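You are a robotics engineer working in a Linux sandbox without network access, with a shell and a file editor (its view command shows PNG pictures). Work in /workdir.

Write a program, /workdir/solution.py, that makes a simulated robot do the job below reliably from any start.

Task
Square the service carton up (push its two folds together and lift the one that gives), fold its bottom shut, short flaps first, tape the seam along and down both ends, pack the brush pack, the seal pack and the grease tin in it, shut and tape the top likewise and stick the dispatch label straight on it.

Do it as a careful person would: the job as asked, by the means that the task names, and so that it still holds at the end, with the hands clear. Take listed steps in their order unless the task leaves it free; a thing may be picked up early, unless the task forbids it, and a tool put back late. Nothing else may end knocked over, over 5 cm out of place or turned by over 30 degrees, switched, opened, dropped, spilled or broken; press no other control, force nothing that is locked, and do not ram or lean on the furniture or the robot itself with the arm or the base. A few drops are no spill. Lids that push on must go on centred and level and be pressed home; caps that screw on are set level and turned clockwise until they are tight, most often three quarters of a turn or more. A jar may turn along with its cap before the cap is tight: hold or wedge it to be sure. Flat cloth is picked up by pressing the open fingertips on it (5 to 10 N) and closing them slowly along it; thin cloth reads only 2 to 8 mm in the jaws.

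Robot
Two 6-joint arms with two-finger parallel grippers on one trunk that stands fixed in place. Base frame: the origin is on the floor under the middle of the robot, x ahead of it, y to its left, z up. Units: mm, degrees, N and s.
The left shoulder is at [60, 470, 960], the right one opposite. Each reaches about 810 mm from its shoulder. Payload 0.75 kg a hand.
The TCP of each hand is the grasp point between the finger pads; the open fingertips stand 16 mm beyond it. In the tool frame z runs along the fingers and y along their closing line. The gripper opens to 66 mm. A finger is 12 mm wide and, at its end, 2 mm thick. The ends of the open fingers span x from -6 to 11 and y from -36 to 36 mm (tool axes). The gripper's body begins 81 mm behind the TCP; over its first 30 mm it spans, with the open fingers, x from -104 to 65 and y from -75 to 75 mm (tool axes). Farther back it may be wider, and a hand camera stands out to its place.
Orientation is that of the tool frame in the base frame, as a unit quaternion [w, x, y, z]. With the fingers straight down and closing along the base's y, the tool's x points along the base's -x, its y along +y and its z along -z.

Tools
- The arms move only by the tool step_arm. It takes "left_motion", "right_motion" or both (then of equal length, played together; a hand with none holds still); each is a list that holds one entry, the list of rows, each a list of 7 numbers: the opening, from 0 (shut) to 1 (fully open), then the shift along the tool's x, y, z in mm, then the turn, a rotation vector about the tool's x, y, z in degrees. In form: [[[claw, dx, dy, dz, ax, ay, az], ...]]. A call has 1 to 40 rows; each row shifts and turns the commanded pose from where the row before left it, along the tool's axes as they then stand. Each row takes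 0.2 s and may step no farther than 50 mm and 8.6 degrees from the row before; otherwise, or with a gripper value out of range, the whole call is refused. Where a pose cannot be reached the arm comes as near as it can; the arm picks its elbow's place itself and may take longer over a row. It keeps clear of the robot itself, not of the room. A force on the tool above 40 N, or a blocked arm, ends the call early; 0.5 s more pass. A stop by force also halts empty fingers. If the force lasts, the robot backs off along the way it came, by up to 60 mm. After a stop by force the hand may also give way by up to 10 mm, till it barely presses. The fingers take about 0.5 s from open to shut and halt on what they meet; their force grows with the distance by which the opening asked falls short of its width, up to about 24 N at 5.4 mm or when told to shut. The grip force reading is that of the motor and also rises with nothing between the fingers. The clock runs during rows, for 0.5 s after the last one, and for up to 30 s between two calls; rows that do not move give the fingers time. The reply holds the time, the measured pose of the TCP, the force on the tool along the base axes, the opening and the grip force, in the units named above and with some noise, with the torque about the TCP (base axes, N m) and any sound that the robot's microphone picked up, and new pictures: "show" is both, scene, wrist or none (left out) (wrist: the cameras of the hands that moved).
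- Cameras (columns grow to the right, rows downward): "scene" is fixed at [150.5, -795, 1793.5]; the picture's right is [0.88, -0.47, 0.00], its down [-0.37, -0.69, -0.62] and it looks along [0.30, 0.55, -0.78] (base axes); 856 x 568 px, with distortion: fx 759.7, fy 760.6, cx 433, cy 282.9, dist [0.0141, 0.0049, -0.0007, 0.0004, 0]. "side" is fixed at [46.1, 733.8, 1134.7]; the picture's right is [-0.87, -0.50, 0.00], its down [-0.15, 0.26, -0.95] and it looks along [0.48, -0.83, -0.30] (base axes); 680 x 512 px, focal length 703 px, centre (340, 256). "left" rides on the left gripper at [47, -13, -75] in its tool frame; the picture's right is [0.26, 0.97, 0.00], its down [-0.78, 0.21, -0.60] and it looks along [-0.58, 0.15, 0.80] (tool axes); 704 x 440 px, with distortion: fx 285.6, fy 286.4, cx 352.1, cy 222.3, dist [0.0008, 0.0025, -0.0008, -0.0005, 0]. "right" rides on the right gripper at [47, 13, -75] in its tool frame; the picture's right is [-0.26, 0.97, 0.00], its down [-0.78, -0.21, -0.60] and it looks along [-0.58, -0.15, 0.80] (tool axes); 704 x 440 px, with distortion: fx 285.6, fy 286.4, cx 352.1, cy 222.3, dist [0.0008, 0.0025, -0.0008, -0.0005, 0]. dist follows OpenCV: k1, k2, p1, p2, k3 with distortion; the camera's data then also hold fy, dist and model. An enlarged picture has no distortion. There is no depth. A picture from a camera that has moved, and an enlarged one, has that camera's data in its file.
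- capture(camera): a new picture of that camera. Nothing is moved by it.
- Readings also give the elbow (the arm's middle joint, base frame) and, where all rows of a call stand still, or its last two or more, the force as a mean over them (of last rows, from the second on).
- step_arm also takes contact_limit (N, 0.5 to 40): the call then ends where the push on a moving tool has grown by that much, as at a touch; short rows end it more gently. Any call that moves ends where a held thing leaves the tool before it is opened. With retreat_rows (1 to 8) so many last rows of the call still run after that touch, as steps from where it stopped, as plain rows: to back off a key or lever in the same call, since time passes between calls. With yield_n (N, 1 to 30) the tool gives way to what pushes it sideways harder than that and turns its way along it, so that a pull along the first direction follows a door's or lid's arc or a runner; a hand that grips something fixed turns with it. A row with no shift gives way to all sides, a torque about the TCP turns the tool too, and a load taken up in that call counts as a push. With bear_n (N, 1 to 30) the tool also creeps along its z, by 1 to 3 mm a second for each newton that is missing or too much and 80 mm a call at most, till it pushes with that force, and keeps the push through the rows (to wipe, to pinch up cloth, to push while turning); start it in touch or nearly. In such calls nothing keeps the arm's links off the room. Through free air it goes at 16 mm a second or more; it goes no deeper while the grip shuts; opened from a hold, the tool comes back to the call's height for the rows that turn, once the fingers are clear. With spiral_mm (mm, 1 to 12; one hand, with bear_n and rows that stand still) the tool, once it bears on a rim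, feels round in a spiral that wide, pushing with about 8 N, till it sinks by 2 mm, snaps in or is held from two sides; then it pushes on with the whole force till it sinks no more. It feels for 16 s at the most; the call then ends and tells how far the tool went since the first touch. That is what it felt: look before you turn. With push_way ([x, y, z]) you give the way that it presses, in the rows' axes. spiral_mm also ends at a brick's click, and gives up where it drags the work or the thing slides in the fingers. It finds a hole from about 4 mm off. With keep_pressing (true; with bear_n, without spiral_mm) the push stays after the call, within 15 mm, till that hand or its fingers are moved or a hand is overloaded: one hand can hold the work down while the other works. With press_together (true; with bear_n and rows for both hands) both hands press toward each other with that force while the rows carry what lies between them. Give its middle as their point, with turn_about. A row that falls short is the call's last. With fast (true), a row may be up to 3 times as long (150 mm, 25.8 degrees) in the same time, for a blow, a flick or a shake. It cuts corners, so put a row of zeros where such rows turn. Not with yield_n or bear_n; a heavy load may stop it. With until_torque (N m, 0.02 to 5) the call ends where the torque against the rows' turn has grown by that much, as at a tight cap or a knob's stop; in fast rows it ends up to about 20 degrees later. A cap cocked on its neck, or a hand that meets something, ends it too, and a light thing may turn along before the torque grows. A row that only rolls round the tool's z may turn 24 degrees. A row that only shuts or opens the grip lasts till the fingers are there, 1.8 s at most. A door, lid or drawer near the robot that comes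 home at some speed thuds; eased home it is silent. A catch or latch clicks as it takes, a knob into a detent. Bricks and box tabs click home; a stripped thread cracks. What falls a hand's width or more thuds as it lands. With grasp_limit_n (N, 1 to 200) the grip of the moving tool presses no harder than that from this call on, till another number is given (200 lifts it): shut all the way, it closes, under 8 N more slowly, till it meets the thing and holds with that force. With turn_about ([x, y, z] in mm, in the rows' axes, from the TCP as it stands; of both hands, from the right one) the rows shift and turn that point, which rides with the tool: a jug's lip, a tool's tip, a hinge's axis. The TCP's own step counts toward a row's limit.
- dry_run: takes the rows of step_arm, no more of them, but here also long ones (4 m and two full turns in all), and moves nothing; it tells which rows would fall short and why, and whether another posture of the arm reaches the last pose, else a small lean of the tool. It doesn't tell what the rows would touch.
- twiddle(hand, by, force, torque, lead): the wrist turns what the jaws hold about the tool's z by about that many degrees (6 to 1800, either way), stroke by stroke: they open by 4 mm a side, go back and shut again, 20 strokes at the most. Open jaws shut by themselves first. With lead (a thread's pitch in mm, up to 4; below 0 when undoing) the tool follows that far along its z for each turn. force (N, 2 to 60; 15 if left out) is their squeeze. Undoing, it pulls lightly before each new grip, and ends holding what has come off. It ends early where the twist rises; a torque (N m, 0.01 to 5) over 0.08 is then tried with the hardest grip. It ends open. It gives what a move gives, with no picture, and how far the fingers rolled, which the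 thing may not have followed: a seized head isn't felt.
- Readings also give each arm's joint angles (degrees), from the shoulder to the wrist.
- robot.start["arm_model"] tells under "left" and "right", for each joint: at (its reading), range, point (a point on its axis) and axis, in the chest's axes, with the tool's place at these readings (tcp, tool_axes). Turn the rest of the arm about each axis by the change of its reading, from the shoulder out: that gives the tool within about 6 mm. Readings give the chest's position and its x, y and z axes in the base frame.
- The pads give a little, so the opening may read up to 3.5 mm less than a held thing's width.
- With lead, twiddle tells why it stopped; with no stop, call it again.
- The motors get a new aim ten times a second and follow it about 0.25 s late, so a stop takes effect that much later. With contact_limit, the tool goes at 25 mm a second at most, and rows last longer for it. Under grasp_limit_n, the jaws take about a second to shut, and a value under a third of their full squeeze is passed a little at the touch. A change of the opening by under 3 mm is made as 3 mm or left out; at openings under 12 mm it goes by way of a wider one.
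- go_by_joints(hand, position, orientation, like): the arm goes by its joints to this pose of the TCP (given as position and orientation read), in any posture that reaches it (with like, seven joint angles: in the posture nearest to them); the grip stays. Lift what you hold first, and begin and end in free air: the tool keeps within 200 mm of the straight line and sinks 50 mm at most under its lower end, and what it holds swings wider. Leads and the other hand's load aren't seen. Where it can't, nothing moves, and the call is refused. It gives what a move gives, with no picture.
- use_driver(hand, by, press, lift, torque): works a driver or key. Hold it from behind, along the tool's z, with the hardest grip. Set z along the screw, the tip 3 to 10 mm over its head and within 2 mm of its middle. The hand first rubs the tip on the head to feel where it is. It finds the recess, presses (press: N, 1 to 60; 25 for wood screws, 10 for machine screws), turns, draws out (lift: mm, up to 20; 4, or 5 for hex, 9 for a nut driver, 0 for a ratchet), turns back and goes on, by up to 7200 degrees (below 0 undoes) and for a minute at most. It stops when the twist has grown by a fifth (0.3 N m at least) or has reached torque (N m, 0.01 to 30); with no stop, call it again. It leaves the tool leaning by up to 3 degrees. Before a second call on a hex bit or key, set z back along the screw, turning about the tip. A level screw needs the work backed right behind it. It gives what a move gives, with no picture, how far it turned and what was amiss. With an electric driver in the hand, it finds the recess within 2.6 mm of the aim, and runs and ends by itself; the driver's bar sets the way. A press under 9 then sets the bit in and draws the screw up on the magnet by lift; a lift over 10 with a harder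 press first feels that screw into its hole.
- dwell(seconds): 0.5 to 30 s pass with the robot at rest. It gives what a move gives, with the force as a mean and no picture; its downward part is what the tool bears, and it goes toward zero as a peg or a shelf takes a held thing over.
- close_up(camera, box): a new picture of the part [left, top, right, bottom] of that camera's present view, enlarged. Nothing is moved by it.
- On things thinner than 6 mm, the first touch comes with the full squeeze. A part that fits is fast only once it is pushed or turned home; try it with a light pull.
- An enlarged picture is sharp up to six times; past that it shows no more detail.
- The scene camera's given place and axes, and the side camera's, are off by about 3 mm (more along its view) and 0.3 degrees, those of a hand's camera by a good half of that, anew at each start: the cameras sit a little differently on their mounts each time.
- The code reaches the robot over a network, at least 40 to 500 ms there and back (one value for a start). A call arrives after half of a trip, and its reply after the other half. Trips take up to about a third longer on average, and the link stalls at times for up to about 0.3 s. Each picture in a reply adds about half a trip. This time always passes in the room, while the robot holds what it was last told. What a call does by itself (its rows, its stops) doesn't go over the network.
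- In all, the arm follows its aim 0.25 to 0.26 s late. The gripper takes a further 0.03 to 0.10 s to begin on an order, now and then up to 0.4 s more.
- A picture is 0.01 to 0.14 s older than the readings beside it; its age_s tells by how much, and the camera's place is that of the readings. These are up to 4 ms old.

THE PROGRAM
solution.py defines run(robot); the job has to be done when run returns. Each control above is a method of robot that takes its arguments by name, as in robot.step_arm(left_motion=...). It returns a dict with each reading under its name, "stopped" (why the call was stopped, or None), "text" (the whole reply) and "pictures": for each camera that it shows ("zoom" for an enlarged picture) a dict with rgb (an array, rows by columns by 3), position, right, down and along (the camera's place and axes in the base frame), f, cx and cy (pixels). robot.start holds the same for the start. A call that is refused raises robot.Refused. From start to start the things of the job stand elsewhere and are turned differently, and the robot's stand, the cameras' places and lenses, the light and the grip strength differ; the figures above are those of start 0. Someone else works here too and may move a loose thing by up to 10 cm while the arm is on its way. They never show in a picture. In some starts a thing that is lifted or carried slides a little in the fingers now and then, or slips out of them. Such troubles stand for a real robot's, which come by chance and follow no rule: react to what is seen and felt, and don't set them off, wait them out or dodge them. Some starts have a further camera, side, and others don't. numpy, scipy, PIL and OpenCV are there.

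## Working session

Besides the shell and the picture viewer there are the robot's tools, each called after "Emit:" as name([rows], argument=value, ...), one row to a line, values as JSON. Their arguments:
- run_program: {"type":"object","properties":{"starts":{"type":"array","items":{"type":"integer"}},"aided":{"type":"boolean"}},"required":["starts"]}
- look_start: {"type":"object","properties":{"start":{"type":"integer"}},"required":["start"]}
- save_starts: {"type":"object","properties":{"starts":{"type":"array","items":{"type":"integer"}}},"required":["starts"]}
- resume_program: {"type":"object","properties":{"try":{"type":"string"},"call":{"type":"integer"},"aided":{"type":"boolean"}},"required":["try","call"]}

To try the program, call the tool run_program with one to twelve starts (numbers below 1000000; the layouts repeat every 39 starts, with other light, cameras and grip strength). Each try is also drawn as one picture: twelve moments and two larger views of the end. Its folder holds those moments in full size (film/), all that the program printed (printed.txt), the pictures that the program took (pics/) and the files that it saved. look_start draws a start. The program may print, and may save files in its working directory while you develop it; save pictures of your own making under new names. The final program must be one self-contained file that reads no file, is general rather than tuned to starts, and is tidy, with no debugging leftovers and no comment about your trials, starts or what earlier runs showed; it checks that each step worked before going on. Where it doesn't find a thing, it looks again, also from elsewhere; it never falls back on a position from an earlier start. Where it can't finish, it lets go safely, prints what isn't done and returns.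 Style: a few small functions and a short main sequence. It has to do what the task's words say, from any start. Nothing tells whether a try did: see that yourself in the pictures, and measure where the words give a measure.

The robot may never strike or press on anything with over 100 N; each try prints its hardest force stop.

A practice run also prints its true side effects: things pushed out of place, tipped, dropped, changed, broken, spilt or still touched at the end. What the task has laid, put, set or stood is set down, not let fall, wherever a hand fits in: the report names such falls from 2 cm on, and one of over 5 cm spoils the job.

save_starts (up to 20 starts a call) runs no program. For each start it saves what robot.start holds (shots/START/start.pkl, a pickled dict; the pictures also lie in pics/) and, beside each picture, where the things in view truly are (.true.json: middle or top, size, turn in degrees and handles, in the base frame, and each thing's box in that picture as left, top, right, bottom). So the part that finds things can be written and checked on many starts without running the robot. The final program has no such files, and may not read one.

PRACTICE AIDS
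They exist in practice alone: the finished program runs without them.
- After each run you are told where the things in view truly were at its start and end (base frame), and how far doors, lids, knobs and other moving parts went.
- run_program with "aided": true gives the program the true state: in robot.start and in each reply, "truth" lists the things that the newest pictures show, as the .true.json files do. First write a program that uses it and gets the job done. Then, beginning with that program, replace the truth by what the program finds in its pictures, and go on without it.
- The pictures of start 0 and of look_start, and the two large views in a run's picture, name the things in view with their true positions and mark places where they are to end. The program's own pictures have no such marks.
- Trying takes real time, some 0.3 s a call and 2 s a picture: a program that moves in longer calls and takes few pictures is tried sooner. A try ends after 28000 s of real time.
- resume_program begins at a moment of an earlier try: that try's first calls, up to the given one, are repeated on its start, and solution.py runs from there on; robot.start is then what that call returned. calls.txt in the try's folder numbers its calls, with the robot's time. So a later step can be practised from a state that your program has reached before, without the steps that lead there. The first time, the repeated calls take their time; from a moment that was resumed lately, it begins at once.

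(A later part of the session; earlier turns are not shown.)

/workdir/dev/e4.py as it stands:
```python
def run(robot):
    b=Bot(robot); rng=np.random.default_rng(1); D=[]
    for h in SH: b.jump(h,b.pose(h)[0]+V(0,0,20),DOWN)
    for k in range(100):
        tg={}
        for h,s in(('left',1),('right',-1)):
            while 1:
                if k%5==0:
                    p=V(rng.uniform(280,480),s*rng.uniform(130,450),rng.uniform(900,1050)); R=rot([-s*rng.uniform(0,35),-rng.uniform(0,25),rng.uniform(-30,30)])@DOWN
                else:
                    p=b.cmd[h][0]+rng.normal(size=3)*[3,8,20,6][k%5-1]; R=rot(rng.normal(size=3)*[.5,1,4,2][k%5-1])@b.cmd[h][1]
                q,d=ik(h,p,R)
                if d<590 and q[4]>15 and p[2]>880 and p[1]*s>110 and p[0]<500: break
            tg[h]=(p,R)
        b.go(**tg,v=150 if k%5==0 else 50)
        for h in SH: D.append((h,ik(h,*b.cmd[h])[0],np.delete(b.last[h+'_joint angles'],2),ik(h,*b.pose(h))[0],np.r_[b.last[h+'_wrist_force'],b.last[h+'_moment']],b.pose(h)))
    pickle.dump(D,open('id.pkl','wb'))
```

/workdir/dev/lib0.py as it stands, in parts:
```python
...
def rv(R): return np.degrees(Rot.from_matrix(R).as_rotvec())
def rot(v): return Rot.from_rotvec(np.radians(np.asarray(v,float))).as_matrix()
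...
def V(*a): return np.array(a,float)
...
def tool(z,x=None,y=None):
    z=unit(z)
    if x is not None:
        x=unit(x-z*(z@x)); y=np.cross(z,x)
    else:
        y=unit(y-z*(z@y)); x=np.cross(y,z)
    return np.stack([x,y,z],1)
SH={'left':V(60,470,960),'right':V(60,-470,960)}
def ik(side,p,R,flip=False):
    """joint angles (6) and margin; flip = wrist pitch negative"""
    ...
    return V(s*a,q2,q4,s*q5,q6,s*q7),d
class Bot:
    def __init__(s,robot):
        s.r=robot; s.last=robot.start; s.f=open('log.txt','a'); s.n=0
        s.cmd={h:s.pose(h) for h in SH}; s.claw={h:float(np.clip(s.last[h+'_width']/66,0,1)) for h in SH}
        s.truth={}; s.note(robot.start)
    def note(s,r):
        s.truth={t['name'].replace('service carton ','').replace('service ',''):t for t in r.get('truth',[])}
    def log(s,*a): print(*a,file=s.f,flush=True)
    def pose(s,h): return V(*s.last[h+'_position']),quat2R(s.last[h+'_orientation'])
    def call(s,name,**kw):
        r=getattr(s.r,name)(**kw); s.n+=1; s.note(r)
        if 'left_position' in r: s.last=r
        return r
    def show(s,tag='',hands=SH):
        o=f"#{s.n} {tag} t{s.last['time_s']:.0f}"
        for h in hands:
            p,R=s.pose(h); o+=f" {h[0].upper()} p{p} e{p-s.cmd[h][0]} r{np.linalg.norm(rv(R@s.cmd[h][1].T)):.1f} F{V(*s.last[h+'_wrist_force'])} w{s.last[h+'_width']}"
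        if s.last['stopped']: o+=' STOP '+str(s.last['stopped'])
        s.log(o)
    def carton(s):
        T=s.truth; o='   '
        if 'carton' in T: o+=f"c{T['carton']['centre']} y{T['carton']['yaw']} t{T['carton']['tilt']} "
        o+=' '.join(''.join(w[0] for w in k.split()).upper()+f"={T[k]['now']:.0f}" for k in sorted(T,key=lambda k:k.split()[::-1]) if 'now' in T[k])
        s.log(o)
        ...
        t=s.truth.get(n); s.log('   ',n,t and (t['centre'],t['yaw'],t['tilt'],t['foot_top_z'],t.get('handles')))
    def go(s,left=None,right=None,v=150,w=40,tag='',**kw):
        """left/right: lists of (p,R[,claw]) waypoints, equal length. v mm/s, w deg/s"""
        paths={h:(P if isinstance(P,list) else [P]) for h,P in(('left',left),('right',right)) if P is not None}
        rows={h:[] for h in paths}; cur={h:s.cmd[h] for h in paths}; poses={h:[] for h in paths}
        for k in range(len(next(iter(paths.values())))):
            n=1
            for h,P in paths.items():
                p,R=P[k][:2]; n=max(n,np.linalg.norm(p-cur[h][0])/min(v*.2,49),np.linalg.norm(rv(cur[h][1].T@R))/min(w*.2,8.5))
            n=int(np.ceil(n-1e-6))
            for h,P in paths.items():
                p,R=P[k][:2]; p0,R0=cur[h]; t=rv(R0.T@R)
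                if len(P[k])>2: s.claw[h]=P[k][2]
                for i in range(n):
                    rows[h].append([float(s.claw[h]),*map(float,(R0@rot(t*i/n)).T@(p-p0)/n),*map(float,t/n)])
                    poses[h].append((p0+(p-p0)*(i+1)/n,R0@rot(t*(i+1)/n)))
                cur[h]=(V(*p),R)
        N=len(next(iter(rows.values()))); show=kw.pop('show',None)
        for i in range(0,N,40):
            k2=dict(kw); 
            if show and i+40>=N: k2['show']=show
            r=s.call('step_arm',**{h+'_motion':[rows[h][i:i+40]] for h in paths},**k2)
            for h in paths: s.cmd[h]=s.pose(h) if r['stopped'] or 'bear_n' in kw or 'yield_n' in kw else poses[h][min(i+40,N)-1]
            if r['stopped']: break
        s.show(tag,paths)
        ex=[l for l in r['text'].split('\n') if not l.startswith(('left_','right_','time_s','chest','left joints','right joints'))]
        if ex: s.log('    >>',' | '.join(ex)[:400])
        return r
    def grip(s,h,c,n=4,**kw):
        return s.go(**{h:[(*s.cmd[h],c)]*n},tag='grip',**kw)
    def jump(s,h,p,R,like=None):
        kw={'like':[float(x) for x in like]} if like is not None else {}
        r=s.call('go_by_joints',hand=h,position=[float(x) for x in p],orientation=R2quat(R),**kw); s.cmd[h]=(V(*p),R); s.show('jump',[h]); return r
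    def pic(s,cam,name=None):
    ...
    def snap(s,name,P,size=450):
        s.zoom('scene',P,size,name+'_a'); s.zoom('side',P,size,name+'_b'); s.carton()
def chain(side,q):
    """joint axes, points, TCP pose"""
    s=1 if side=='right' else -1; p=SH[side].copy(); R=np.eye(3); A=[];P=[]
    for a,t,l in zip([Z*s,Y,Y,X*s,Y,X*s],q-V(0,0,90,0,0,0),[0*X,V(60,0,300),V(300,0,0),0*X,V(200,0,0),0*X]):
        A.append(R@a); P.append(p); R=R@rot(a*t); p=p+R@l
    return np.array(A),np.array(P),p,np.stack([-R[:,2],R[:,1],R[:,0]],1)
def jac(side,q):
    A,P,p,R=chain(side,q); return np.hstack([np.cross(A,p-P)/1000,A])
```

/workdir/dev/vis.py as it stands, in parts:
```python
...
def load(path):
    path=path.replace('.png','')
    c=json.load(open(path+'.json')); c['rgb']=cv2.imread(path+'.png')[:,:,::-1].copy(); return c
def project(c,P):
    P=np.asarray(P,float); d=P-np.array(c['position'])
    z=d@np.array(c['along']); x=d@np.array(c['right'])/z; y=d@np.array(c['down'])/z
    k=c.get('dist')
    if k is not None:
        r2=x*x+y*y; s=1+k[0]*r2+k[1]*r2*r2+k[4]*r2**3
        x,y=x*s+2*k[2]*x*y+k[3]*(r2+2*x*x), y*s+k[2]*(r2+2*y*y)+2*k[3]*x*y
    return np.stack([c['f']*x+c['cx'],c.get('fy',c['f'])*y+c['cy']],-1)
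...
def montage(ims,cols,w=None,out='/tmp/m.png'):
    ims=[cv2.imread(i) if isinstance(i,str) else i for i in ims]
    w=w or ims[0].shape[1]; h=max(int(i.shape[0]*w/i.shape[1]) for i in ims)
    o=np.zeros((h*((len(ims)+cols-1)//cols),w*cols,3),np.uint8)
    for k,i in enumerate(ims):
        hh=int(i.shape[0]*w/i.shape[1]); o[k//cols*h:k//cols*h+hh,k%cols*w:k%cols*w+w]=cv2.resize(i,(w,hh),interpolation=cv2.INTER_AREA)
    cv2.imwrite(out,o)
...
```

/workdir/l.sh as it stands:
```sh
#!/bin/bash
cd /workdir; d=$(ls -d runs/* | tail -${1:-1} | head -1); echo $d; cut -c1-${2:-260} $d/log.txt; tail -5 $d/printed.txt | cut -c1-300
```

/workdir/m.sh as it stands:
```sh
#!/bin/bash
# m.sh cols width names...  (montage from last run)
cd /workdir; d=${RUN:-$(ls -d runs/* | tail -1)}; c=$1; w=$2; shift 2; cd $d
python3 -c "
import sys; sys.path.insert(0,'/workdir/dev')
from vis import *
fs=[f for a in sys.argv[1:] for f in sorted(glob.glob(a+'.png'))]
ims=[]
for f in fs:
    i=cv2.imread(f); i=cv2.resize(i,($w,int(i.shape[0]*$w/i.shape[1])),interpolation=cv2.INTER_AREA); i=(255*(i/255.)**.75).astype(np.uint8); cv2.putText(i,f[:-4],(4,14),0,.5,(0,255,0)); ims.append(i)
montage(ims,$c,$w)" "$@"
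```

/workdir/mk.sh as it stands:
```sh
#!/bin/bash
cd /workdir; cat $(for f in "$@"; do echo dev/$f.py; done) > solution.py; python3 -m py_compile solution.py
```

```bash
cd /workdir/dev; python3 -c "
from lib0 import *
import glob
np.set_printoptions(precision=2)
D=pickle.load(open(glob.glob('../runs/008*/id.pkl')[0],'rb'))
h='right'
d=[x for x in D if x[0]==h]
for i in range(1,46):
    x=d[i]; J=jac(h,x[3]); print(i,'dm',(x[3]-d[i-1][3])[:3],'e',(x[1]-x[3])[:3],'tauF',(J[:,:3]@x[4][:3])[:3],'tauM',(J[:,3:]@x[4][3:])[:3],'r',int(np.linalg.norm((x[5][0]-SH[h])[:2])))
"
```

```text
1 dm [-0.2  -0.23  0.27] e [-0.25 -2.26 -0.02] tauF [ 0.69  0.74 -1.51] tauM [ 0.02 -0.22 -0.22] r 437
2 dm [-3.45  0.06 -0.96] e [-0.35 -0.71 -0.68] tauF [-0.22  0.71  1.87] tauM [-0.03  0.13  0.13] r 441
3 dm [-2.36 -0.29  1.99] e [-0.29 -2.06 -0.12] tauF [ 0.61 -0.12 -2.77] tauM [-0.02  0.19  0.19] r 436
4 dm [-0.69 -0.85  0.42] e [-0.16 -2.29  0.34] tauF [ 0.43  0.1  -2.39] tauM [-0.06  0.22  0.22] r 438
5 dm [-15.28 -13.13   2.45] e [-0.63 -2.08 -0.3 ] tauF [0.17 1.34 0.41] tauM [-0.05 -0.14 -0.14] r 359
6 dm [-0.49 -0.58 -0.08] e [-0.26 -2.19  0.17] tauF [ 0.04  0.41 -1.57] tauM [0.07 0.21 0.21] r 359
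7 dm [ 0.13 -0.13 -0.89] e [ 0.09 -0.15 -1.  ] tauF [0.07 0.77 2.71] tauM [ 0.   -0.22 -0.22] r 361
8 dm [ 2.92 -1.04 -1.13] e [ 0.1  -1.88 -0.97] tauF [-0.43  1.29  0.93] tauM [0.01 0.18 0.18] r 364
9 dm [-0.36 -1.24  1.47] e [-0.07 -1.9   0.12] tauF [-0.27 -0.27 -2.69] tauM [-0.02  0.24  0.24] r 367
10 dm [28.77  3.06 17.88] e [ 0.29 -0.12  0.52] tauF [-0.1  -1.49 -1.5 ] tauM [-0.02  0.19  0.19] r 361
11 dm [-0.38  0.06  1.21] e [-0.15 -0.55  0.54] tauF [-0.11 -0.99 -1.28] tauM [0.01 0.2  0.2 ] r 359
12 dm [-1.51  0.63  0.65] e [0.09 0.12 0.13] tauF [-0.18 -1.79 -1.99] tauM [0.03 0.2  0.2 ] r 359
13 dm [-2.37  0.36 -2.48] e [ 0.07 -0.03 -0.79] tauF [0.45 0.67 2.8 ] tauM [-0.03 -0.18 -0.18] r 350
14 dm [ 2.03  0.81 -0.85] e [ 0.22  0.19 -0.89] tauF [0.19 0.63 2.44] tauM [-0.04 -0.25 -0.25] r 346
15 dm [-27.63  -8.24   2.17] e [-0.07 -1.42 -0.85] tauF [0.12 1.13 0.69] tauM [-0.01  0.19  0.19] r 344
16 dm [-0.29 -0.04 -0.2 ] e [-0.05 -0.62 -0.91] tauF [0.23 1.22 2.08] tauM [0.06 0.05 0.05] r 346
17 dm [0.68 0.04 0.24] e [ 0.46 -0.89  0.23] tauF [-0.25 -0.78 -2.16] tauM [0.  0.2 0.2] r 350
18 dm [1.47 0.73 0.24] e [ 0.42  0.28 -0.94] tauF [0.15 0.24 2.18] tauM [-0.04  0.21  0.21] r 358
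19 dm [ 3.13 -0.   -0.13] e [ 0.34 -0.61 -0.72] tauF [-0.52  1.36  2.66] tauM [ 0.03 -0.16 -0.16] r 350
20 dm [ 3.55 11.13  3.89] e [ 0.04 -0.18  0.  ] tauF [ 0.09 -1.51 -1.67] tauM [0.06 0.21 0.21] r 378
21 dm [0.15 0.01 0.05] e [ 0.5   0.14 -0.45] tauF [-0.65 -0.34  0.35] tauM [-0.03 -0.2  -0.2 ] r 378
22 dm [ 0.9   0.05 -1.  ] e [ 0.09 -0.13 -0.87] tauF [-0.13  0.55  2.05] tauM [-0.06 -0.22 -0.22] r 366
23 dm [ 1.19 -0.07 -1.23] e [ 0.09 -1.48 -0.78] tauF [0.01 1.75 1.49] tauM [ 0.   -0.17 -0.17] r 355
24 dm [ 0.04  0.02 -2.26] e [-0.14  0.03 -1.05] tauF [-0.3   0.71  2.67] tauM [-0.04 -0.17 -0.17] r 360
25 dm [ 1.54 -7.63 -5.01] e [ 0.17 -1.74 -1.02] tauF [0.09 1.66 1.09] tauM [ 0.   -0.21 -0.21] r 334
26 dm [ 0.23 -0.46  0.43] e [-0.1  -1.94  0.32] tauF [-0.9  -0.41 -3.08] tauM [0.08 0.18 0.18] r 335
27 dm [ 1.38 -0.7  -0.4 ] e [ 0.24 -1.65 -0.7 ] tauF [-0.21  1.54  1.27] tauM [ 0.01 -0.19 -0.19] r 331
28 dm [ 4.76 -0.27  4.12] e [ 0.22 -1.32  0.04] tauF [-0.18 -0.29 -2.57] tauM [0.01 0.18 0.18] r 320
29 dm [ 0.29  0.03 -1.9 ] e [-0.11  0.32 -1.02] tauF [-0.05  0.63  2.55] tauM [-0.02 -0.16 -0.16] r 322
30 dm [-11.93  -0.32  12.07] e [-0.53 -1.64  0.23] tauF [-0.25 -0.05 -2.29] tauM [0.09 0.23 0.23] r 320
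31 dm [-0.4  -0.08  0.15] e [ 0.03 -0.83 -0.18] tauF [ 0.23 -0.25 -0.49] tauM [0.07 0.2  0.2 ] r 320
32 dm [-1.73  0.1  -0.47] e [-0.23 -1.18 -0.51] tauF [0.43 1.37 2.06] tauM [-0.01 -0.2  -0.2 ] r 321
33 dm [-6.38 -6.96 11.12] e [-0.3  -1.81  0.76] tauF [-0.35 -0.36 -2.99] tauM [0.11 0.22 0.22] r 296
34 dm [-1.79 -0.16  2.17] e [-0.15 -1.55  0.33] tauF [-0.06 -0.37 -2.66] tauM [0.14 0.14 0.14] r 288
35 dm [ 17.08   1.47 -11.91] e [ 0.42  0.1  -1.3 ] tauF [0.31 0.54 2.51] tauM [-0.12 -0.17 -0.17] r 338
36 dm [ 0.58  0.53 -0.23] e [ 0.24  0.06 -0.96] tauF [-0.14  0.15  1.99] tauM [0.06 0.21 0.21] r 340
37 dm [ 2.44  2.06 -3.5 ] e [ 0.7   0.05 -1.05] tauF [0.4  0.29 2.42] tauM [-0.07 -0.16 -0.16] r 356
38 dm [-3.87  3.12 -8.65] e [ 0.12 -0.23 -0.52] tauF [0.8  0.36 2.45] tauM [-0.07 -0.13 -0.13] r 387
39 dm [-1.93  0.1  -0.1 ] e [-0.49 -0.98  0.32] tauF [-0.45 -0.67 -1.82] tauM [0.02 0.01 0.01] r 386
40 dm [-27.15  -2.29  15.48] e [-0.79 -1.31  0.52] tauF [-0.22  0.21 -1.91] tauM [-0.08 -0.16 -0.16] r 300
41 dm [-1.69 -0.01  0.13] e [-0.78 -0.97  0.05] tauF [0.19 0.72 0.48] tauM [-0.16 -0.17 -0.17] r 297
42 dm [ 0.54  1.29 -0.04] e [ 0.02  0.16 -0.44] tauF [0.08 0.25 2.18] tauM [0.08 0.17 0.17] r 299
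43 dm [-0.19 11.84 -4.77] e [-0.18  0.43 -1.1 ] tauF [0.75 0.38 2.46] tauM [-0.03 -0.15 -0.15] r 319
44 dm [ 1.55  0.61 -1.94] e [ 0.31 -0.13 -0.68] tauF [0.41 0.36 2.22] tauM [-0.13 -0.19 -0.19] r 317
45 dm [ 42.63   6.73 -38.2 ] e [-0.04  0.11 -1.39] tauF [-0.31  0.88  2.94] tauM [ 0.02 -0.13 -0.13] r 462
```

```bash
cd /workdir; python3 - <<'E'
s=open('dev/lib0.py').read()
i=s.index("    def go(s,"); j=s.index("    def grip(")
new='''    def joints(s,h): return np.delete(s.last[h+'_joint angles'],2)
    def near(s,h,p,R,q0):
        c=[ik(h,p,R,f)[0] for f in(0,1)]
        return min(c,key=lambda q:np.abs(q-q0)[3:].sum())
    def anchor(s,h):
        s.des[h]=s.pose(h); s.q[h]=s.near(h,*s.des[h],s.joints(h)); s.cmd[h]=chain(h,s.q[h]+s.lag[h])[2:]
    def go(s,left=None,right=None,v=150,w=40,tag='',free=True,**kw):
        """left/right: lists of (p,R[,claw]) waypoints, equal length. v mm/s, w deg/s; free: hands that touch nothing now"""
        paths={h:(P if isinstance(P,list) else [P]) for h,P in(('left',left),('right',right)) if P is not None}
        for h in paths:
            if free is True or free==h: s.anchor(h)
        rows={h:[] for h in paths}; st={h:[] for h in paths}
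        for k in range(len(next(iter(paths.values())))):
            n=1
            for h,P in paths.items():
                p,R=P[k][:2]; n=max(n,np.linalg.norm(p-s.des[h][0])/min(v*.2,28),np.linalg.norm(rv(s.des[h][1].T@R))/min(w*.2,6))
            n=int(np.ceil(n-1e-6))
            for h,P in paths.items():
                p,R=P[k][:2]; p0,R0=s.des[h]; t=rv(R0.T@R)
                if len(P[k])>2: s.claw[h]=P[k][2]
                for i in range(1,n+1):
                    s.des[h]=(p0+(p-p0)*i/n,R0@rot(t*i/n)); q=s.near(h,*s.des[h],s.q[h])
                    if ik(h,*s.des[h])[1]>604 or np.any(q<LO) or np.any(q>HI) or np.abs(q-s.q[h]).max()>25: s.bad[h]=q
                    s.lag[h]=np.clip(s.lag[h]+(q-s.q[h])*LAG/.12,-LAG,LAG); s.q[h]=q
                    pc,Rc=chain(h,q+s.lag[h])[2:]; a=s.cmd[h][1].T@(pc-s.cmd[h][0]); a*=min(1,49.5/max(1e-6,np.linalg.norm(a))); r=rv(s.cmd[h][1].T@Rc); r*=min(1,8.5/max(1e-6,np.linalg.norm(r)))
                    rows[h].append([float(s.claw[h]),*map(float,a),*map(float,r)]); s.cmd[h]=(s.cmd[h][0]+s.cmd[h][1]@a,s.cmd[h][1]@rot(r))
        for h in list(s.bad): s.log('   !! limit',h,s.bad.pop(h))
        N=len(next(iter(rows.values()))); show=kw.pop('show',None)
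        for i in range(0,N,40):
            k2=dict(kw)
            if show and i+40>=N: k2['show']=show
            r=s.call('step_arm',**{h+'_motion':[rows[h][i:i+40]] for h in paths},**k2)
            if r['stopped']: break
        s.show(tag,paths)
        if r['stopped'] or 'bear_n' in kw or 'yield_n' in kw:
            for h in paths: s.lag[h]=s.lag[h]*0; s.anchor(h)
        ex=[l for l in r['text'].split('\\n') if not l.startswith(('left_','right_','time_s','chest','left joints','right joints'))]
        if ex and not r['stopped']: s.log('    >>',' | '.join(ex)[:400])
        return r
'''
s=s[:i]+new+s[j:]
s=s.replace("class Bot:","LAG=V(.25,.85,.5,.25,.3,.25); LO=V(-175,-104,2,-175,-105,-175); HI=V(175,70,178,175,126,175)\nclass Bot:")
s=s.replace("        s.truth={}; s.note","        s.des={}; s.q={}; s.bad={}; s.lag={h:np.zeros(6) for h in SH}\n        for h in SH: s.anchor(h)\n        s.truth={}; s.note")
s=s.replace("e{p-s.cmd[h][0]} r{np.linalg.norm(rv(R@s.cmd[h][1].T)):.1f}","e{p-s.des[h][0]} r{np.linalg.norm(rv(R@s.des[h][1].T)):.1f}")
s=s.replace("[(*s.cmd[h],c)]*n},tag='grip',","[(*s.des[h],c)]*n},tag='grip',free=False,")
s=s.replace("s.cmd[h]=(V(*p),R); s.show('jump'","s.des[h]=(V(*p),R); s.show('jump',[h]); s.lag[h]*=0; s.anchor(h); return r #")
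s=s.replace("o+=' STOP '+str(s.last['stopped'])","o+=' STOP '+str(s.last['stopped'])[:110]")
open('dev/lib0.py','w').write(s)
s=open('dev/e4.py').read().replace('b.cmd','b.des').replace('range(100)','range(50)')
open('dev/e4.py','w').write(s)
E
./mk.sh lib0 e4
```

```text
(no output)
```

Emit:
run_program(starts=[7])

```text
start 7: the program ran to its end; ended at 68 s after 52 calls; force stops 0; side effects: none; picture: runs/009_start7/film.png
truly, at the start (base frame, mm): service carton middle [460.0, -196.0, 742.0], turned -98.0 degrees; brush pack middle [350.0, 64.0, 755.0], turned -108.0 degrees; service carton inside top [416.0, -190.0, 818.0], turned -98.0 degrees; seal pack middle [416.0, 264.0, 753.0], turned 115.0 degrees; grease tin middle [592.0, 222.0, 757.0], turned 180.0 degrees; dispatch label middle [452.0, 76.0, 815.0], turned -81.0 degrees; label feeder middle [478.0, 80.0, 777.0], turned -81.0 degrees; service carton left bottom flap middle [381.0, -150.0, 748.0], turned to 0.0 degrees (shut 90.0, open 0.0); service carton front bottom flap middle [372.0, -184.0, 742.0], turned to 0.0 degrees (shut 90.0, open 0.0); service carton left wall middle [465.0, -162.0, 748.0], turned to 2.0 degrees (shut 90.0, open 0.0); service carton back bottom flap middle [351.0, -333.0, 751.0], turned to 0.0 degrees (shut 90.0, open 0.0); service carton left top flap middle [549.0, -173.0, 748.0], turned to 0.0 degrees (shut 90.0, open 0.0); service carton back wall middle [439.0, -345.0, 751.0], turned to 178.0 degrees (shut 90.0, open 0.0); service carton right bottom flap middle [350.0, -368.0, 744.0], turned to -0.0 degrees (shut 90.0, open 0.0); service carton front top flap middle [548.0, -209.0, 742.0], turned to 0.0 degrees (shut 90.0,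 open 0.0); service carton right wall middle [434.0, -380.0, 744.0], turned to 2.0 degrees (shut 90.0, open 0.0)
truly, at the end (base frame, mm): service carton middle [460.0, -196.0, 742.0], turned -98.0 degrees; brush pack middle [350.0, 64.0, 755.0], turned -108.0 degrees; service carton inside top [416.0, -190.0, 818.0], turned -98.0 degrees; seal pack middle [416.0, 264.0, 753.0], turned 115.0 degrees; grease tin middle [592.0, 222.0, 757.0], turned 180.0 degrees; dispatch label middle [452.0, 76.0, 815.0], turned -81.0 degrees; service carton left wall middle [465.0, -162.0, 748.0], turned to 2.0 degrees (shut 90.0, open 0.0); label feeder middle [478.0, 80.0, 777.0], turned -81.0 degrees; service carton left bottom flap middle [381.0, -150.0, 748.0], turned to 0.0 degrees (shut 90.0, open 0.0); service carton front bottom flap middle [372.0, -184.0, 742.0], turned to 0.0 degrees (shut 90.0, open 0.0); service carton left top flap middle [549.0, -173.0, 748.0], turned to 0.0 degrees (shut 90.0, open 0.0); service carton front top flap middle [548.0, -209.0, 742.0], turned to 0.0 degrees (shut 90.0, open 0.0); service carton back wall middle [439.0, -345.0, 751.0], turned to 178.0 degrees (shut 90.0, open 0.0); service carton back bottom flap middle [351.0, -333.0, 751.0], turned to 0.0 degrees (shut 90.0, open 0.0); service carton back top flap middle [527.0, -357.0, 751.0], turned to 0.0 degrees (shut 90.0, open 0.0); service carton right wall middle [434.0, -380.0, 744.0], turned to 2.0 degrees (shut 90.0, open 0.0)
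truly, parts that move: service carton left bottom flap turns from 90 (shut) to 0 (open) degrees: 0 at the start, 0 to 0 on the way, 0 at the end; service carton front bottom flap turns from 90 (shut) to 0 (open) degrees: 0 at the start, 0 to 0 on the way, 0 at the end; service carton left wall turns from 90 (shut) to 0 (open) degrees: 2 at the start, 2 to 2 on the way, 2 at the end; service carton back bottom flap turns from 90 (shut) to 0 (open) degrees: 0 at the start, 0 to 0 on the way, 0 at the end; service carton left top flap turns from 90 (shut) to 0 (open) degrees: 0 at the start, 0 to 0 on the way, 0 at the end; service carton back wall turns from 90 (shut) to 0 (open) degrees: 178 at the start, 178 to 178 on the way, 178 at the end; service carton right bottom flap turns from 90 (shut) to 0 (open) degrees: -0 at the start, -0 to -0 on the way, -0 at the end; service carton front top flap turns from 90 (shut) to 0 (open) degrees: 0 at the start, 0 to 0 on the way, 0 at the end
```

```bash
cd /workdir; ./l.sh | grep -o 'e\[[^]]*\] r[0-9.]*' | paste - - - - - - | column -t | cut -c1-220
```

```text
bash: column: command not found
```

```bash
cd /workdir; ./l.sh | grep -o 'e\[[^]]*\] r[0-9.]*' | paste - - - - - -  | cut -c1-220
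```

```text
e[-1.3  0.5 -6.2] r0.6	e[-0.5 -0.9 -5.7] r0.6	e[-0.4 -0.5 -1.3] r0.5	e[ 0.7  0.4 -6.5] r1.2	e[-0.3  1.  -1.9] r0.4	e[ 0.8 -0.7 -2.1] r0.4
e[-0.5 -1.1  0.1] r0.4	e[-1.8  1.5  6.3] r0.9	e[-0.3 -1.   0.9] r0.1	e[-0.7 -0.5 -5.6] r0.5	e[ 1.3 -0.1 -0.3] r0.4	e[-0.2 -0.6  0.6] r0.4
e[-0.1  1.8  1.2] r0.3	e[1.3 1.  1.6] r0.7	e[-0.3 -0.4  0.8] r0.2	e[-0.  -0.9  0.4] r0.4	e[ 2.1  0.1 -1.6] r0.3	e[-1.6  0.1 -0.5] r0.3
e[-3.2 -0.1  0.7] r0.6	e[ 0.4  0.2 -1.2] r0.4	e[ 1.3 -0.8  0. ] r0.3	e[-0.  -0.7 -0. ] r0.6	e[-1.4  1.4 -2.4] r0.3	e[ 1.4 -0.3  2.5] r0.4
e[0.9 0.6 0.7] r0.1	e[-0.4  0.3 -2.4] r0.3	e[-0.9 -0.9  0.5] r0.2	e[-1.1 -1.3  2. ] r0.6	e[2.1 0.3 0.8] r0.4	e[ 1.1  0.3 -0.2] r0.4
e[-1.  -1.5 -3.3] r0.7	e[0.3 0.1 0.5] r0.1	e[-0.8  0.4 -1.3] r1.0	e[-1.2  1.7 -0.3] r0.5	e[ 0.6  0.8 -0.8] r0.2	e[-1.1 -0.9 -0.5] r0.4
e[1.1 0.2 1.2] r0.3	e[ 1.5 -0.1 -0.2] r0.4	e[-0.6 -0.4 -5.7] r1.0	e[-0.5  0.9 -0.3] r0.1	e[0.5 0.  5.4] r1.0	e[ 2.1  0.3 -1. ] r0.3
e[-1.1 -0.4 -3. ] r0.4	e[-1.1 -0.5  0.4] r0.3	e[-1.3  1.3  0.4] r0.6	e[-0.7  0.4 -0. ] r0.3	e[ 0.8 -0.7  0.7] r0.2	e[-1.1 -0.1 -2.3] r0.4
e[0.6 0.8 1.6] r0.3	e[1.2 0.8 2.3] r0.3	e[ 0.3 -0.7  2.2] r0.3	e[-0.  -0.3  1. ] r0.3	e[ 0.4 -0.5 -3. ] r0.8	e[ 0.2 -1.  -1.1] r0.4
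e[0.2 1.2 0.4] r0.3	e[0.9 1.8 0.6] r0.7	e[ 0.2 -1.2  1.5] r0.2	e[-0.9 -1.6  0.3] r0.5	e[-1.4  1.  -2.3] r0.3	e[-1.3 -0.5 -1. ] r0.3
e[0.4 1.  1.8] r0.5	e[-0.9  1.6  0.4] r0.3	e[-1.6 -1.8  0.2] r0.7	e[1.8 1.5 0.5] r0.6	e[ 0.3 -1.1  0.2] r0.1	e[-0.1 -1.4 -0.7] r0.3
e[-0.5  0.9 -1.5] r0.6	e[ 0.2 -0.1 -0.3] r0.5	e[ 0.4  0.8 -2.1] r0.4	e[1.4 0.8 0.9] r0.5	e[-0.6  0.6 -2.1] r0.5	e[-1.  -0.3 -0.6] r0.3
e[1.8 2.2 3.3] r1.0	e[-2.1 -3.4 -3.4] r0.5	e[-0.4 -1.8  1.3] r0.7	e[1.4 1.4 1. ] r0.4	e[ 0.3  0.5 -2. ] r0.6	e[ 0.1 -0.2 -0.3] r0.3
e[-0.2 -1.5  1.3] r0.4	e[ 0.6 -0.3  1.1] r0.2	e[-0.2 -0.8  0.3] r0.4	e[-1.   2.1 -0.6] r0.4	e[-0.8  1.  -2.6] r0.2	e[1.2 2.4 2.4] r0.7
e[-1.2  1.6 -0.7] r0.5	e[-2.7 -0.4 -2.6] r0.8	e[1.7 0.1 3.3] r0.7	e[ 3.9 -1.6  2.8] r0.9	e[ 1.3 -2.3  1.2] r0.3	e[-0.8 -1.2 -0.9] r0.3
e[-1.4  1.5 -1.2] r0.5	e[-0.   1.1 -1.1] r0.5	e[ 0.7  0.8 -0.8] r0.4	e[-2.4 -0.5 -3.2] r0.8	e[-0.7 -1.1 -1.6] r0.7	e[ 1.4 -1.5  1.3] r0.4
e[1.5 0.1 2.4] r0.5	e[ 0.9  1.3 -4.7] r0.5	e[-1.8 -1.4 -0. ] r0.2	e[ 0.8 -2.2 -0.3] r0.3	e[-0.1  1.  -1.5] r0.5	e[0.5 1.5 1.2] r0.3
```

```bash
cd /workdir
cat > dev/e3.py <<'E'
def tip(p,R): return (p-16*R[:,2],R)
def run(robot):
    b=Bot(robot)
    def RL(t): return tool(rot([-t,0,0])@-Z,x=Y)   # leaning, pointing to -y, D405 on upper side
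    def RR(t): return tool(rot([t,0,0])@-Z,x=-Y)
    x=490
    b.go(left=tip(V(x,50,860),RL(22)),right=tip(V(x,-350,860),RR(10)))
    b.go(left=tip(V(x,50,760),RL(22)),right=tip(V(x,-350,760),RR(10)),v=100)
    b.go(left=tip(V(x,50,728),RL(22)),right=tip(V(x,-350,728),RR(10)),v=40)
    zl=b.pose('left')[0][2]-15; zr=b.pose('right')[0][2]-15.7
    b.log(zl,zr)
    b.go(left=tip(V(x,50,zl+1),RL(22)),right=tip(V(x,-350,zr+1),RR(10)),v=25,free=False)
    b.go(left=tip(V(x,31,zl+1),RL(22)),right=tip(V(x,-330,zr+1),RR(10)),v=25,free=False)
    b.snap('s1',V(490,-150,780),520)
    for k,th in enumerate([8,16,30,45,60,75,90,105]):
        a=np.radians(th); yr=-328+ 60*(th/105)**2; yl=yr+220+150*np.cos(a)-8
        d=min(th/4,15)
        b.go(left=tip(V(x,yl,zl+2),RL(22+min(30,max(0,th-40)*.6))),right=tip(V(x,yr+d*np.cos(a),zr+(150-d)*np.sin(a)),RR(10+min(th*.7,45))),v=40,tag=str(th),free=False)
        if k%2: b.snap(f's2_{th}',V(490,-150,780),520)
        else: b.carton()
    b.go(right=tip(V(x,-380,930),RR(55)),v=60,free=False)
    b.snap('s3',V(490,-150,780),520)
    b.call('dwell',seconds=10)
    b.snap('s4',V(490,-150,780),520)
E
./mk.sh lib0 e3
```

```text
(no output)
```

Emit:
run_program(starts=[0], aided=true)

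```text
start 0: the program ran to its end; ended at 39 s after 29 calls; force stops 1, the hardest at 46 N; side effects: none; picture: runs/010_start0/film.png
truly, at the start (base frame, mm): service carton middle [490.0, -75.0, 742.0], turned -90.0 degrees; brush pack middle [547.0, 288.0, 755.0], turned 131.0 degrees; service carton inside top [445.0, -75.0, 818.0], turned -90.0 degrees; seal pack middle [437.0, 189.0, 753.0], turned -103.0 degrees; grease tin middle [390.0, 94.0, 757.0], turned -34.0 degrees; dispatch label middle [540.0, 150.0, 815.0], turned -90.0 degrees; label feeder middle [566.0, 150.0, 777.0], turned -90.0 degrees; service carton left bottom flap middle [405.0, -40.0, 748.0], turned to 0.0 degrees (shut 90.0, open 0.0); service carton front bottom flap middle [401.0, -75.0, 742.0], turned to 0.0 degrees (shut 90.0, open 0.0); service carton left wall middle [490.0, -40.0, 748.0], turned to 2.0 degrees (shut 90.0, open 0.0); service carton back bottom flap middle [401.0, -225.0, 751.0], turned to 0.0 degrees (shut 90.0, open 0.0); service carton right bottom flap middle [405.0, -260.0, 744.0], turned to -0.0 degrees (shut 90.0, open 0.0); service carton left top flap middle [575.0, -40.0, 748.0], turned to 0.0 degrees (shut 90.0, open 0.0); service carton back wall middle [490.0, -225.0, 751.0], turned to 178.0 degrees (shut 90.0, open 0.0); service carton front top flap middle [579.0, -75.0, 742.0], turned to 0.0 degrees (shut 90.0, open 0.0); service carton right wall middle [490.0, -260.0, 744.0], turned to 2.0 degrees (shut 90.0, open 0.0)
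truly, at the end (base frame, mm): service carton middle [492.0, -66.0, 742.0], turned -91.0 degrees; brush pack middle [547.0, 288.0, 755.0], turned 131.0 degrees; service carton inside top [448.0, -65.0, 818.0], turned -91.0 degrees; seal pack middle [437.0, 189.0, 753.0], turned -103.0 degrees; grease tin middle [390.0, 94.0, 757.0], turned -34.0 degrees; dispatch label middle [536.0, 156.0, 815.0], turned -94.0 degrees; service carton left wall middle [493.0, -31.0, 748.0], turned to 2.0 degrees (shut 90.0, open 0.0); service carton front top flap middle [581.0, -67.0, 742.0], turned to 0.0 degrees (shut 90.0, open 0.0); service carton front bottom flap middle [404.0, -65.0, 742.0], turned to 0.0 degrees (shut 90.0, open 0.0); service carton left top flap middle [578.0, -32.0, 748.0], turned to 0.0 degrees (shut 90.0, open 0.0); service carton left bottom flap middle [408.0, -29.0, 748.0], turned to 0.0 degrees (shut 90.0, open 0.0); service carton back wall middle [490.0, -216.0, 751.0], turned to 178.0 degrees (shut 90.0, open 0.0); service carton back top flap middle [579.0, -217.0, 751.0], turned to 0.0 degrees (shut 90.0, open 0.0); service carton back bottom flap middle [401.0, -214.0, 751.0], turned to 0.0 degrees (shut 90.0, open 0.0); service carton right wall middle [490.0, -251.0, 744.0], turned to 2.0 degrees (shut 90.0, open 0.0); red tape gun middle [484.0, -458.0, 769.0], turned 10.0 degrees
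truly, parts that move: service carton left bottom flap turns from 90 (shut) to 0 (open) degrees: 0 at the start, 0 to 0 on the way, 0 at the end; service carton front bottom flap turns from 90 (shut) to 0 (open) degrees: 0 at the start, 0 to 0 on the way, 0 at the end; service carton left wall turns from 90 (shut) to 0 (open) degrees: 2 at the start, 2 to 2 on the way, 2 at the end; service carton back bottom flap turns from 90 (shut) to 0 (open) degrees: 0 at the start, 0 to 0 on the way, 0 at the end; service carton right bottom flap turns from 90 (shut) to 0 (open) degrees: -0 at the start, -0 to -0 on the way, -0 at the end; service carton left top flap turns from 90 (shut) to 0 (open) degrees: 0 at the start, 0 to 0 on the way, 0 at the end; service carton back wall turns from 90 (shut) to 0 (open) degrees: 178 at the start, 178 to 178 on the way, 178 at the end; service carton front top flap turns from 90 (shut) to 0 (open) degrees: 0 at the start, 0 to 0 on the way, 0 at the end
```

```bash
cd /workdir; ./l.sh; ./m.sh 4 400 's1*' 's2_16*' 's2_45*' 's2_75*' 's2_105*' 's4*'
```

```text
runs/010_start0
#1  t4 L p[490.   57.  871.5] e[ 0.   1.  -3.3] r0.6 F[-10.9   9.   -0.5] w66.0 R p[ 487.  -349.   873.9] e[-3.   3.8 -1.9] r1.1 F[-9.3 -1.8 -0.1] w66.0
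#2  t6 L p[492.8  53.2 786.6] e[ 2.8 -2.8 11.8] r1.1 F[-5.5  5.2 13.9] w65.3 R p[ 491.1 -354.8  775.7] e[ 1.1 -2.  -0.1] r0.1 F[2.9 1.1 2.7] w66.0
#3  t8 L p[497.4  41.9 771.6] e[  7.4 -14.1  28.8] r3.9 F[ 3.1 -2.7  2.3] w66.0 R p[ 488.7 -351.6  756. ] e[-1.3  1.2 12.2] r0.6 F[-0.1 -1.1  6.8] w66.0 STOP stopped in row 6 (right hand): the force on the tool passed its limit at 46 N (the readings are from a
756.6 740.3
#4  t9 L p[484.   50.8 773.2] e[-6.  -5.2  0.8] r2.4 F[  9.1 -15.5  -5.6] w66.0 R p[ 488.9 -352.1  756.1] e[-1.1  0.7 -1. ] r0.4 F[-0.7  2.  -0.6] w66.0
    >> stops so far: 1, the hardest at 46 N
#5  t11 L p[491.8  38.5 779.4] e[1.8 1.5 7. ] r0.4 F[-12.7  10.7   2.4] w66.0 R p[ 491.1 -333.7  756.3] e[ 1.1 -0.9 -0.8] r0.4 F[-8.7 -2.8  2.7] w66.0
    >> stops so far: 1, the hardest at 46 N
   c[492.0, -67.0, 742.0] y-91.0 t0 FBF=0 LBF=0 RBF=-0 LTF=0 RTF=-0 BW=178 LW=2 RW=2
#8 8 t13 L p[490.3  41.  776.7] e[0.3 2.1 3.3] r0.5 F[ 5.8 -5.6 -2.7] w66.0 R p[ 487.3 -331.5  770.8] e[-2.7 -1.5 -5.5] r0.9 F[ 8.2  1.3 -4.5] w66.0
    >> stops so far: 1, the hardest at 46 N
   c[492.0, -66.0, 742.0] y-91.0 t0 FBF=0 LBF=0 RBF=-0 LTF=0 RTF=-0 BW=178 LW=2 RW=2
#9 16 t14 L p[492.2  37.4 780.1] e[2.2 1.8 6.7] r0.6 F[-10.9   9.6   1.3] w66.0 R p[ 488.9 -329.1  789.9] e[-1.1 -0.6 -5.6] r0.3 F[ 9.   2.1 -5.4] w66.0
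    >> stops so far: 1, the hardest at 46 N
   c[492.0, -66.0, 742.0] y-91.0 t0 FBF=0 LBF=0 RBF=-0 LTF=0 RTF=-0 BW=178 LW=2 RW=2
#12 30 t16 L p[491.   25.  780.4] e[1.  0.2 7. ] r0.6 F[-11.5  10.3   1.7] w66.0 R p[ 488.1 -325.7  820. ] e[-1.9 -0.9 -5.3] r0.5 F[ 6.7  2.1 -3.4] w66.0
    >> stops so far: 1, the hardest at 46 N
   c[492.0, -66.0, 742.0] y-91.0 t0 FBF=0 LBF=0 FTF=0 LTF=0 RTF=-0 BW=178 LW=2 RW=2
#13 45 t17 L p[493.    8.6 779.6] e[3.  0.8 6.5] r0.4 F[-11.5  11.5   2.4] w66.0 R p[ 487.7 -319.9  845.4] e[-2.3 -0.3 -5. ] r0.5 F[ 7.4  0.8 -3.5] w66.0
    >> stops so far: 1, the hardest at 46 N
   c[492.0, -66.0, 742.0] y-91.0 t0 FBF=0 LBF=0 FTF=0 LTF=0 RTF=-0 BW=178 LW=2 RW=2
#16 60 t20 L p[492.9 -10.4 777.4] e[2.9 2.1 5.5] r0.5 F[ 4.1 -3.1  1.8] w66.0 R p[ 488.9 -314.7  865.3] e[-1.1 -1.2 -1.8] r0.2 F[-0.1  1.   2. ] w66.0
    >> stops so far: 1, the hardest at 46 N
   c[492.0, -66.0, 742.0] y-91.0 t0 FBF=0 LBF=0 RBF=-0 FTF=0 LTF=0 RTF=-0 BW=178 LW=2 RW=2
#17 75 t21 L p[493.4 -33.2 777.2] e[3.4 2.5 6.9] r0.4 F[-10.7  10.1   3.9] w66.0 R p[ 488.7 -308.7  875.8] e[-1.3 -2.1 -4.1] r0.2 F[ 5.4 -0.6 -4.5] w66.0
    >> stops so far: 1, the hardest at 46 N
   c[492.0, -66.0, 742.0] y-91.0 t0 FBF=0 LBF=0 RBF=-0 FTF=0 LTF=0 RTF=-0 BW=178 LW=2 RW=2
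#20 90 t23 L p[493.  -58.  776.8] e[3.  1.3 8.3] r0.4 F[-9.3  9.2  4.6] w66.0 R p[ 488.8 -296.9  879.5] e[-1.2  0.1 -5. ] r0.7 F[-1.5 -0.5 -4.4] w66.0
    >> stops so far: 1, the hardest at 46 N
   c[492.0, -66.0, 742.0] y-91.0 t0 FBF=0 LBF=0 RBF=-0 BTF=0 FTF=0 LTF=0 RTF=-0 BW=178 LW=2 RW=2
   !! limit left [ 42.5  71.4  39.5  56.5  44.1 -81.1]
#21 105 t24 L p[490.3 -79.9 775.1] e[0.3 2.3 6.6] r0.5 F[-12.9  11.5   4.6] w66.0 R p[ 490.3 -284.9  878.8] e[ 0.3  0.1 -1.1] r0.1 F[-7.6 -1.3  2.6] w66.0
    >> stops so far: 1, the hardest at 46 N
   c[492.0, -66.0, 742.0] y-91.0 t0 BBF=0 FBF=0 LBF=0 BTF=0 FTF=0 LTF=0 RTF=-0 BW=178 LW=2 RW=2
#24  t27 R p[ 488.8 -394.4  935.1] e[-1.2 -1.3 -4.1] r0.6 F[-1.8  0.7 -5. ] w66.0
    >> stops so far: 1, the hardest at 46 N
   c[492.0, -66.0, 742.0] y-91.0 t0 BBF=0 FBF=0 LBF=0 BTF=0 FTF=0 LTF=0 BW=178 LW=2 RW=2
   c[492.0, -66.0, 742.0] y-91.0 t0 BBF=0 FBF=0 LBF=0 BTF=0 FTF=0 LTF=0 BW=178 LW=2 RW=2
```

View /tmp/m.png

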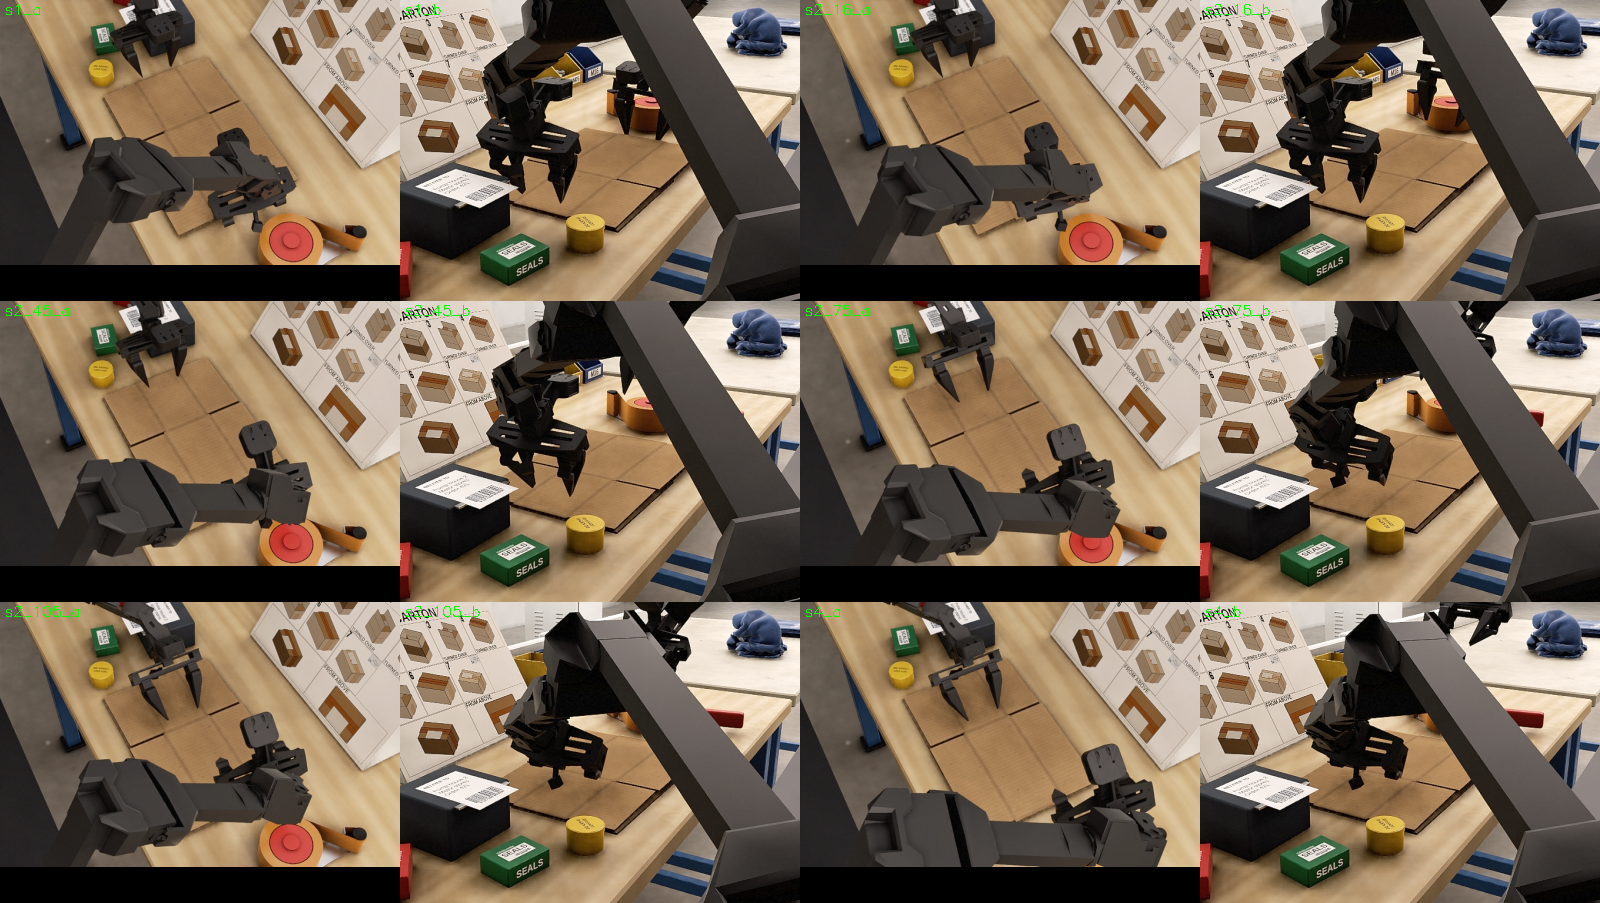

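```bash
cd /workdir
sed -i "s/'chest','left joints','right joints'/'chest','left joints','right joints','stops so far'/" dev/lib0.py
cd dev; cat > maps.py <<'E'
from vis import *
import sys
ims=[]
for s in map(int,sys.argv[1:]):
    c=load(f'../shots/{s}/pics/000_scene'); sc=.3
    # x up, y left
    Y,X=np.meshgrid(np.arange(500,-800,-1/sc),np.arange(900,150,-1/sc))
    P=np.stack([X,Y,X*0+745],-1); uv=project(c,P).astype(np.float32)
    im=cv2.remap(cv2.GaussianBlur(c['rgb'],(3,3),0),uv[...,0],uv[...,1],cv2.INTER_LINEAR)[:,:,::-1].copy()
    px=lambda x,y:(int((500-y)*sc),int((900-x)*sc))
    for r,col in((600,(0,255,0)),(700,(0,255,255)),(770,(0,0,255))): cv2.circle(im,px(60,470),int(r*sc),col)
    for r,col in((600,(255,255,0)),): cv2.circle(im,px(60,-470),int(r*sc),col)
    for x in range(200,900,100):
        for y in range(-700,500,100): cv2.circle(im,px(x,y),1 if y else 2,(255,255,255),-1)
    cv2.putText(im,str(s),(5,15),0,.5,(255,255,255)); ims.append(im)
montage(ims,4)
E
python3 maps.py 0 1 2 5 6 8 9 10 13 14 19 24 27 28 34 36 37 20 26 15
```

```text
(no output)
```

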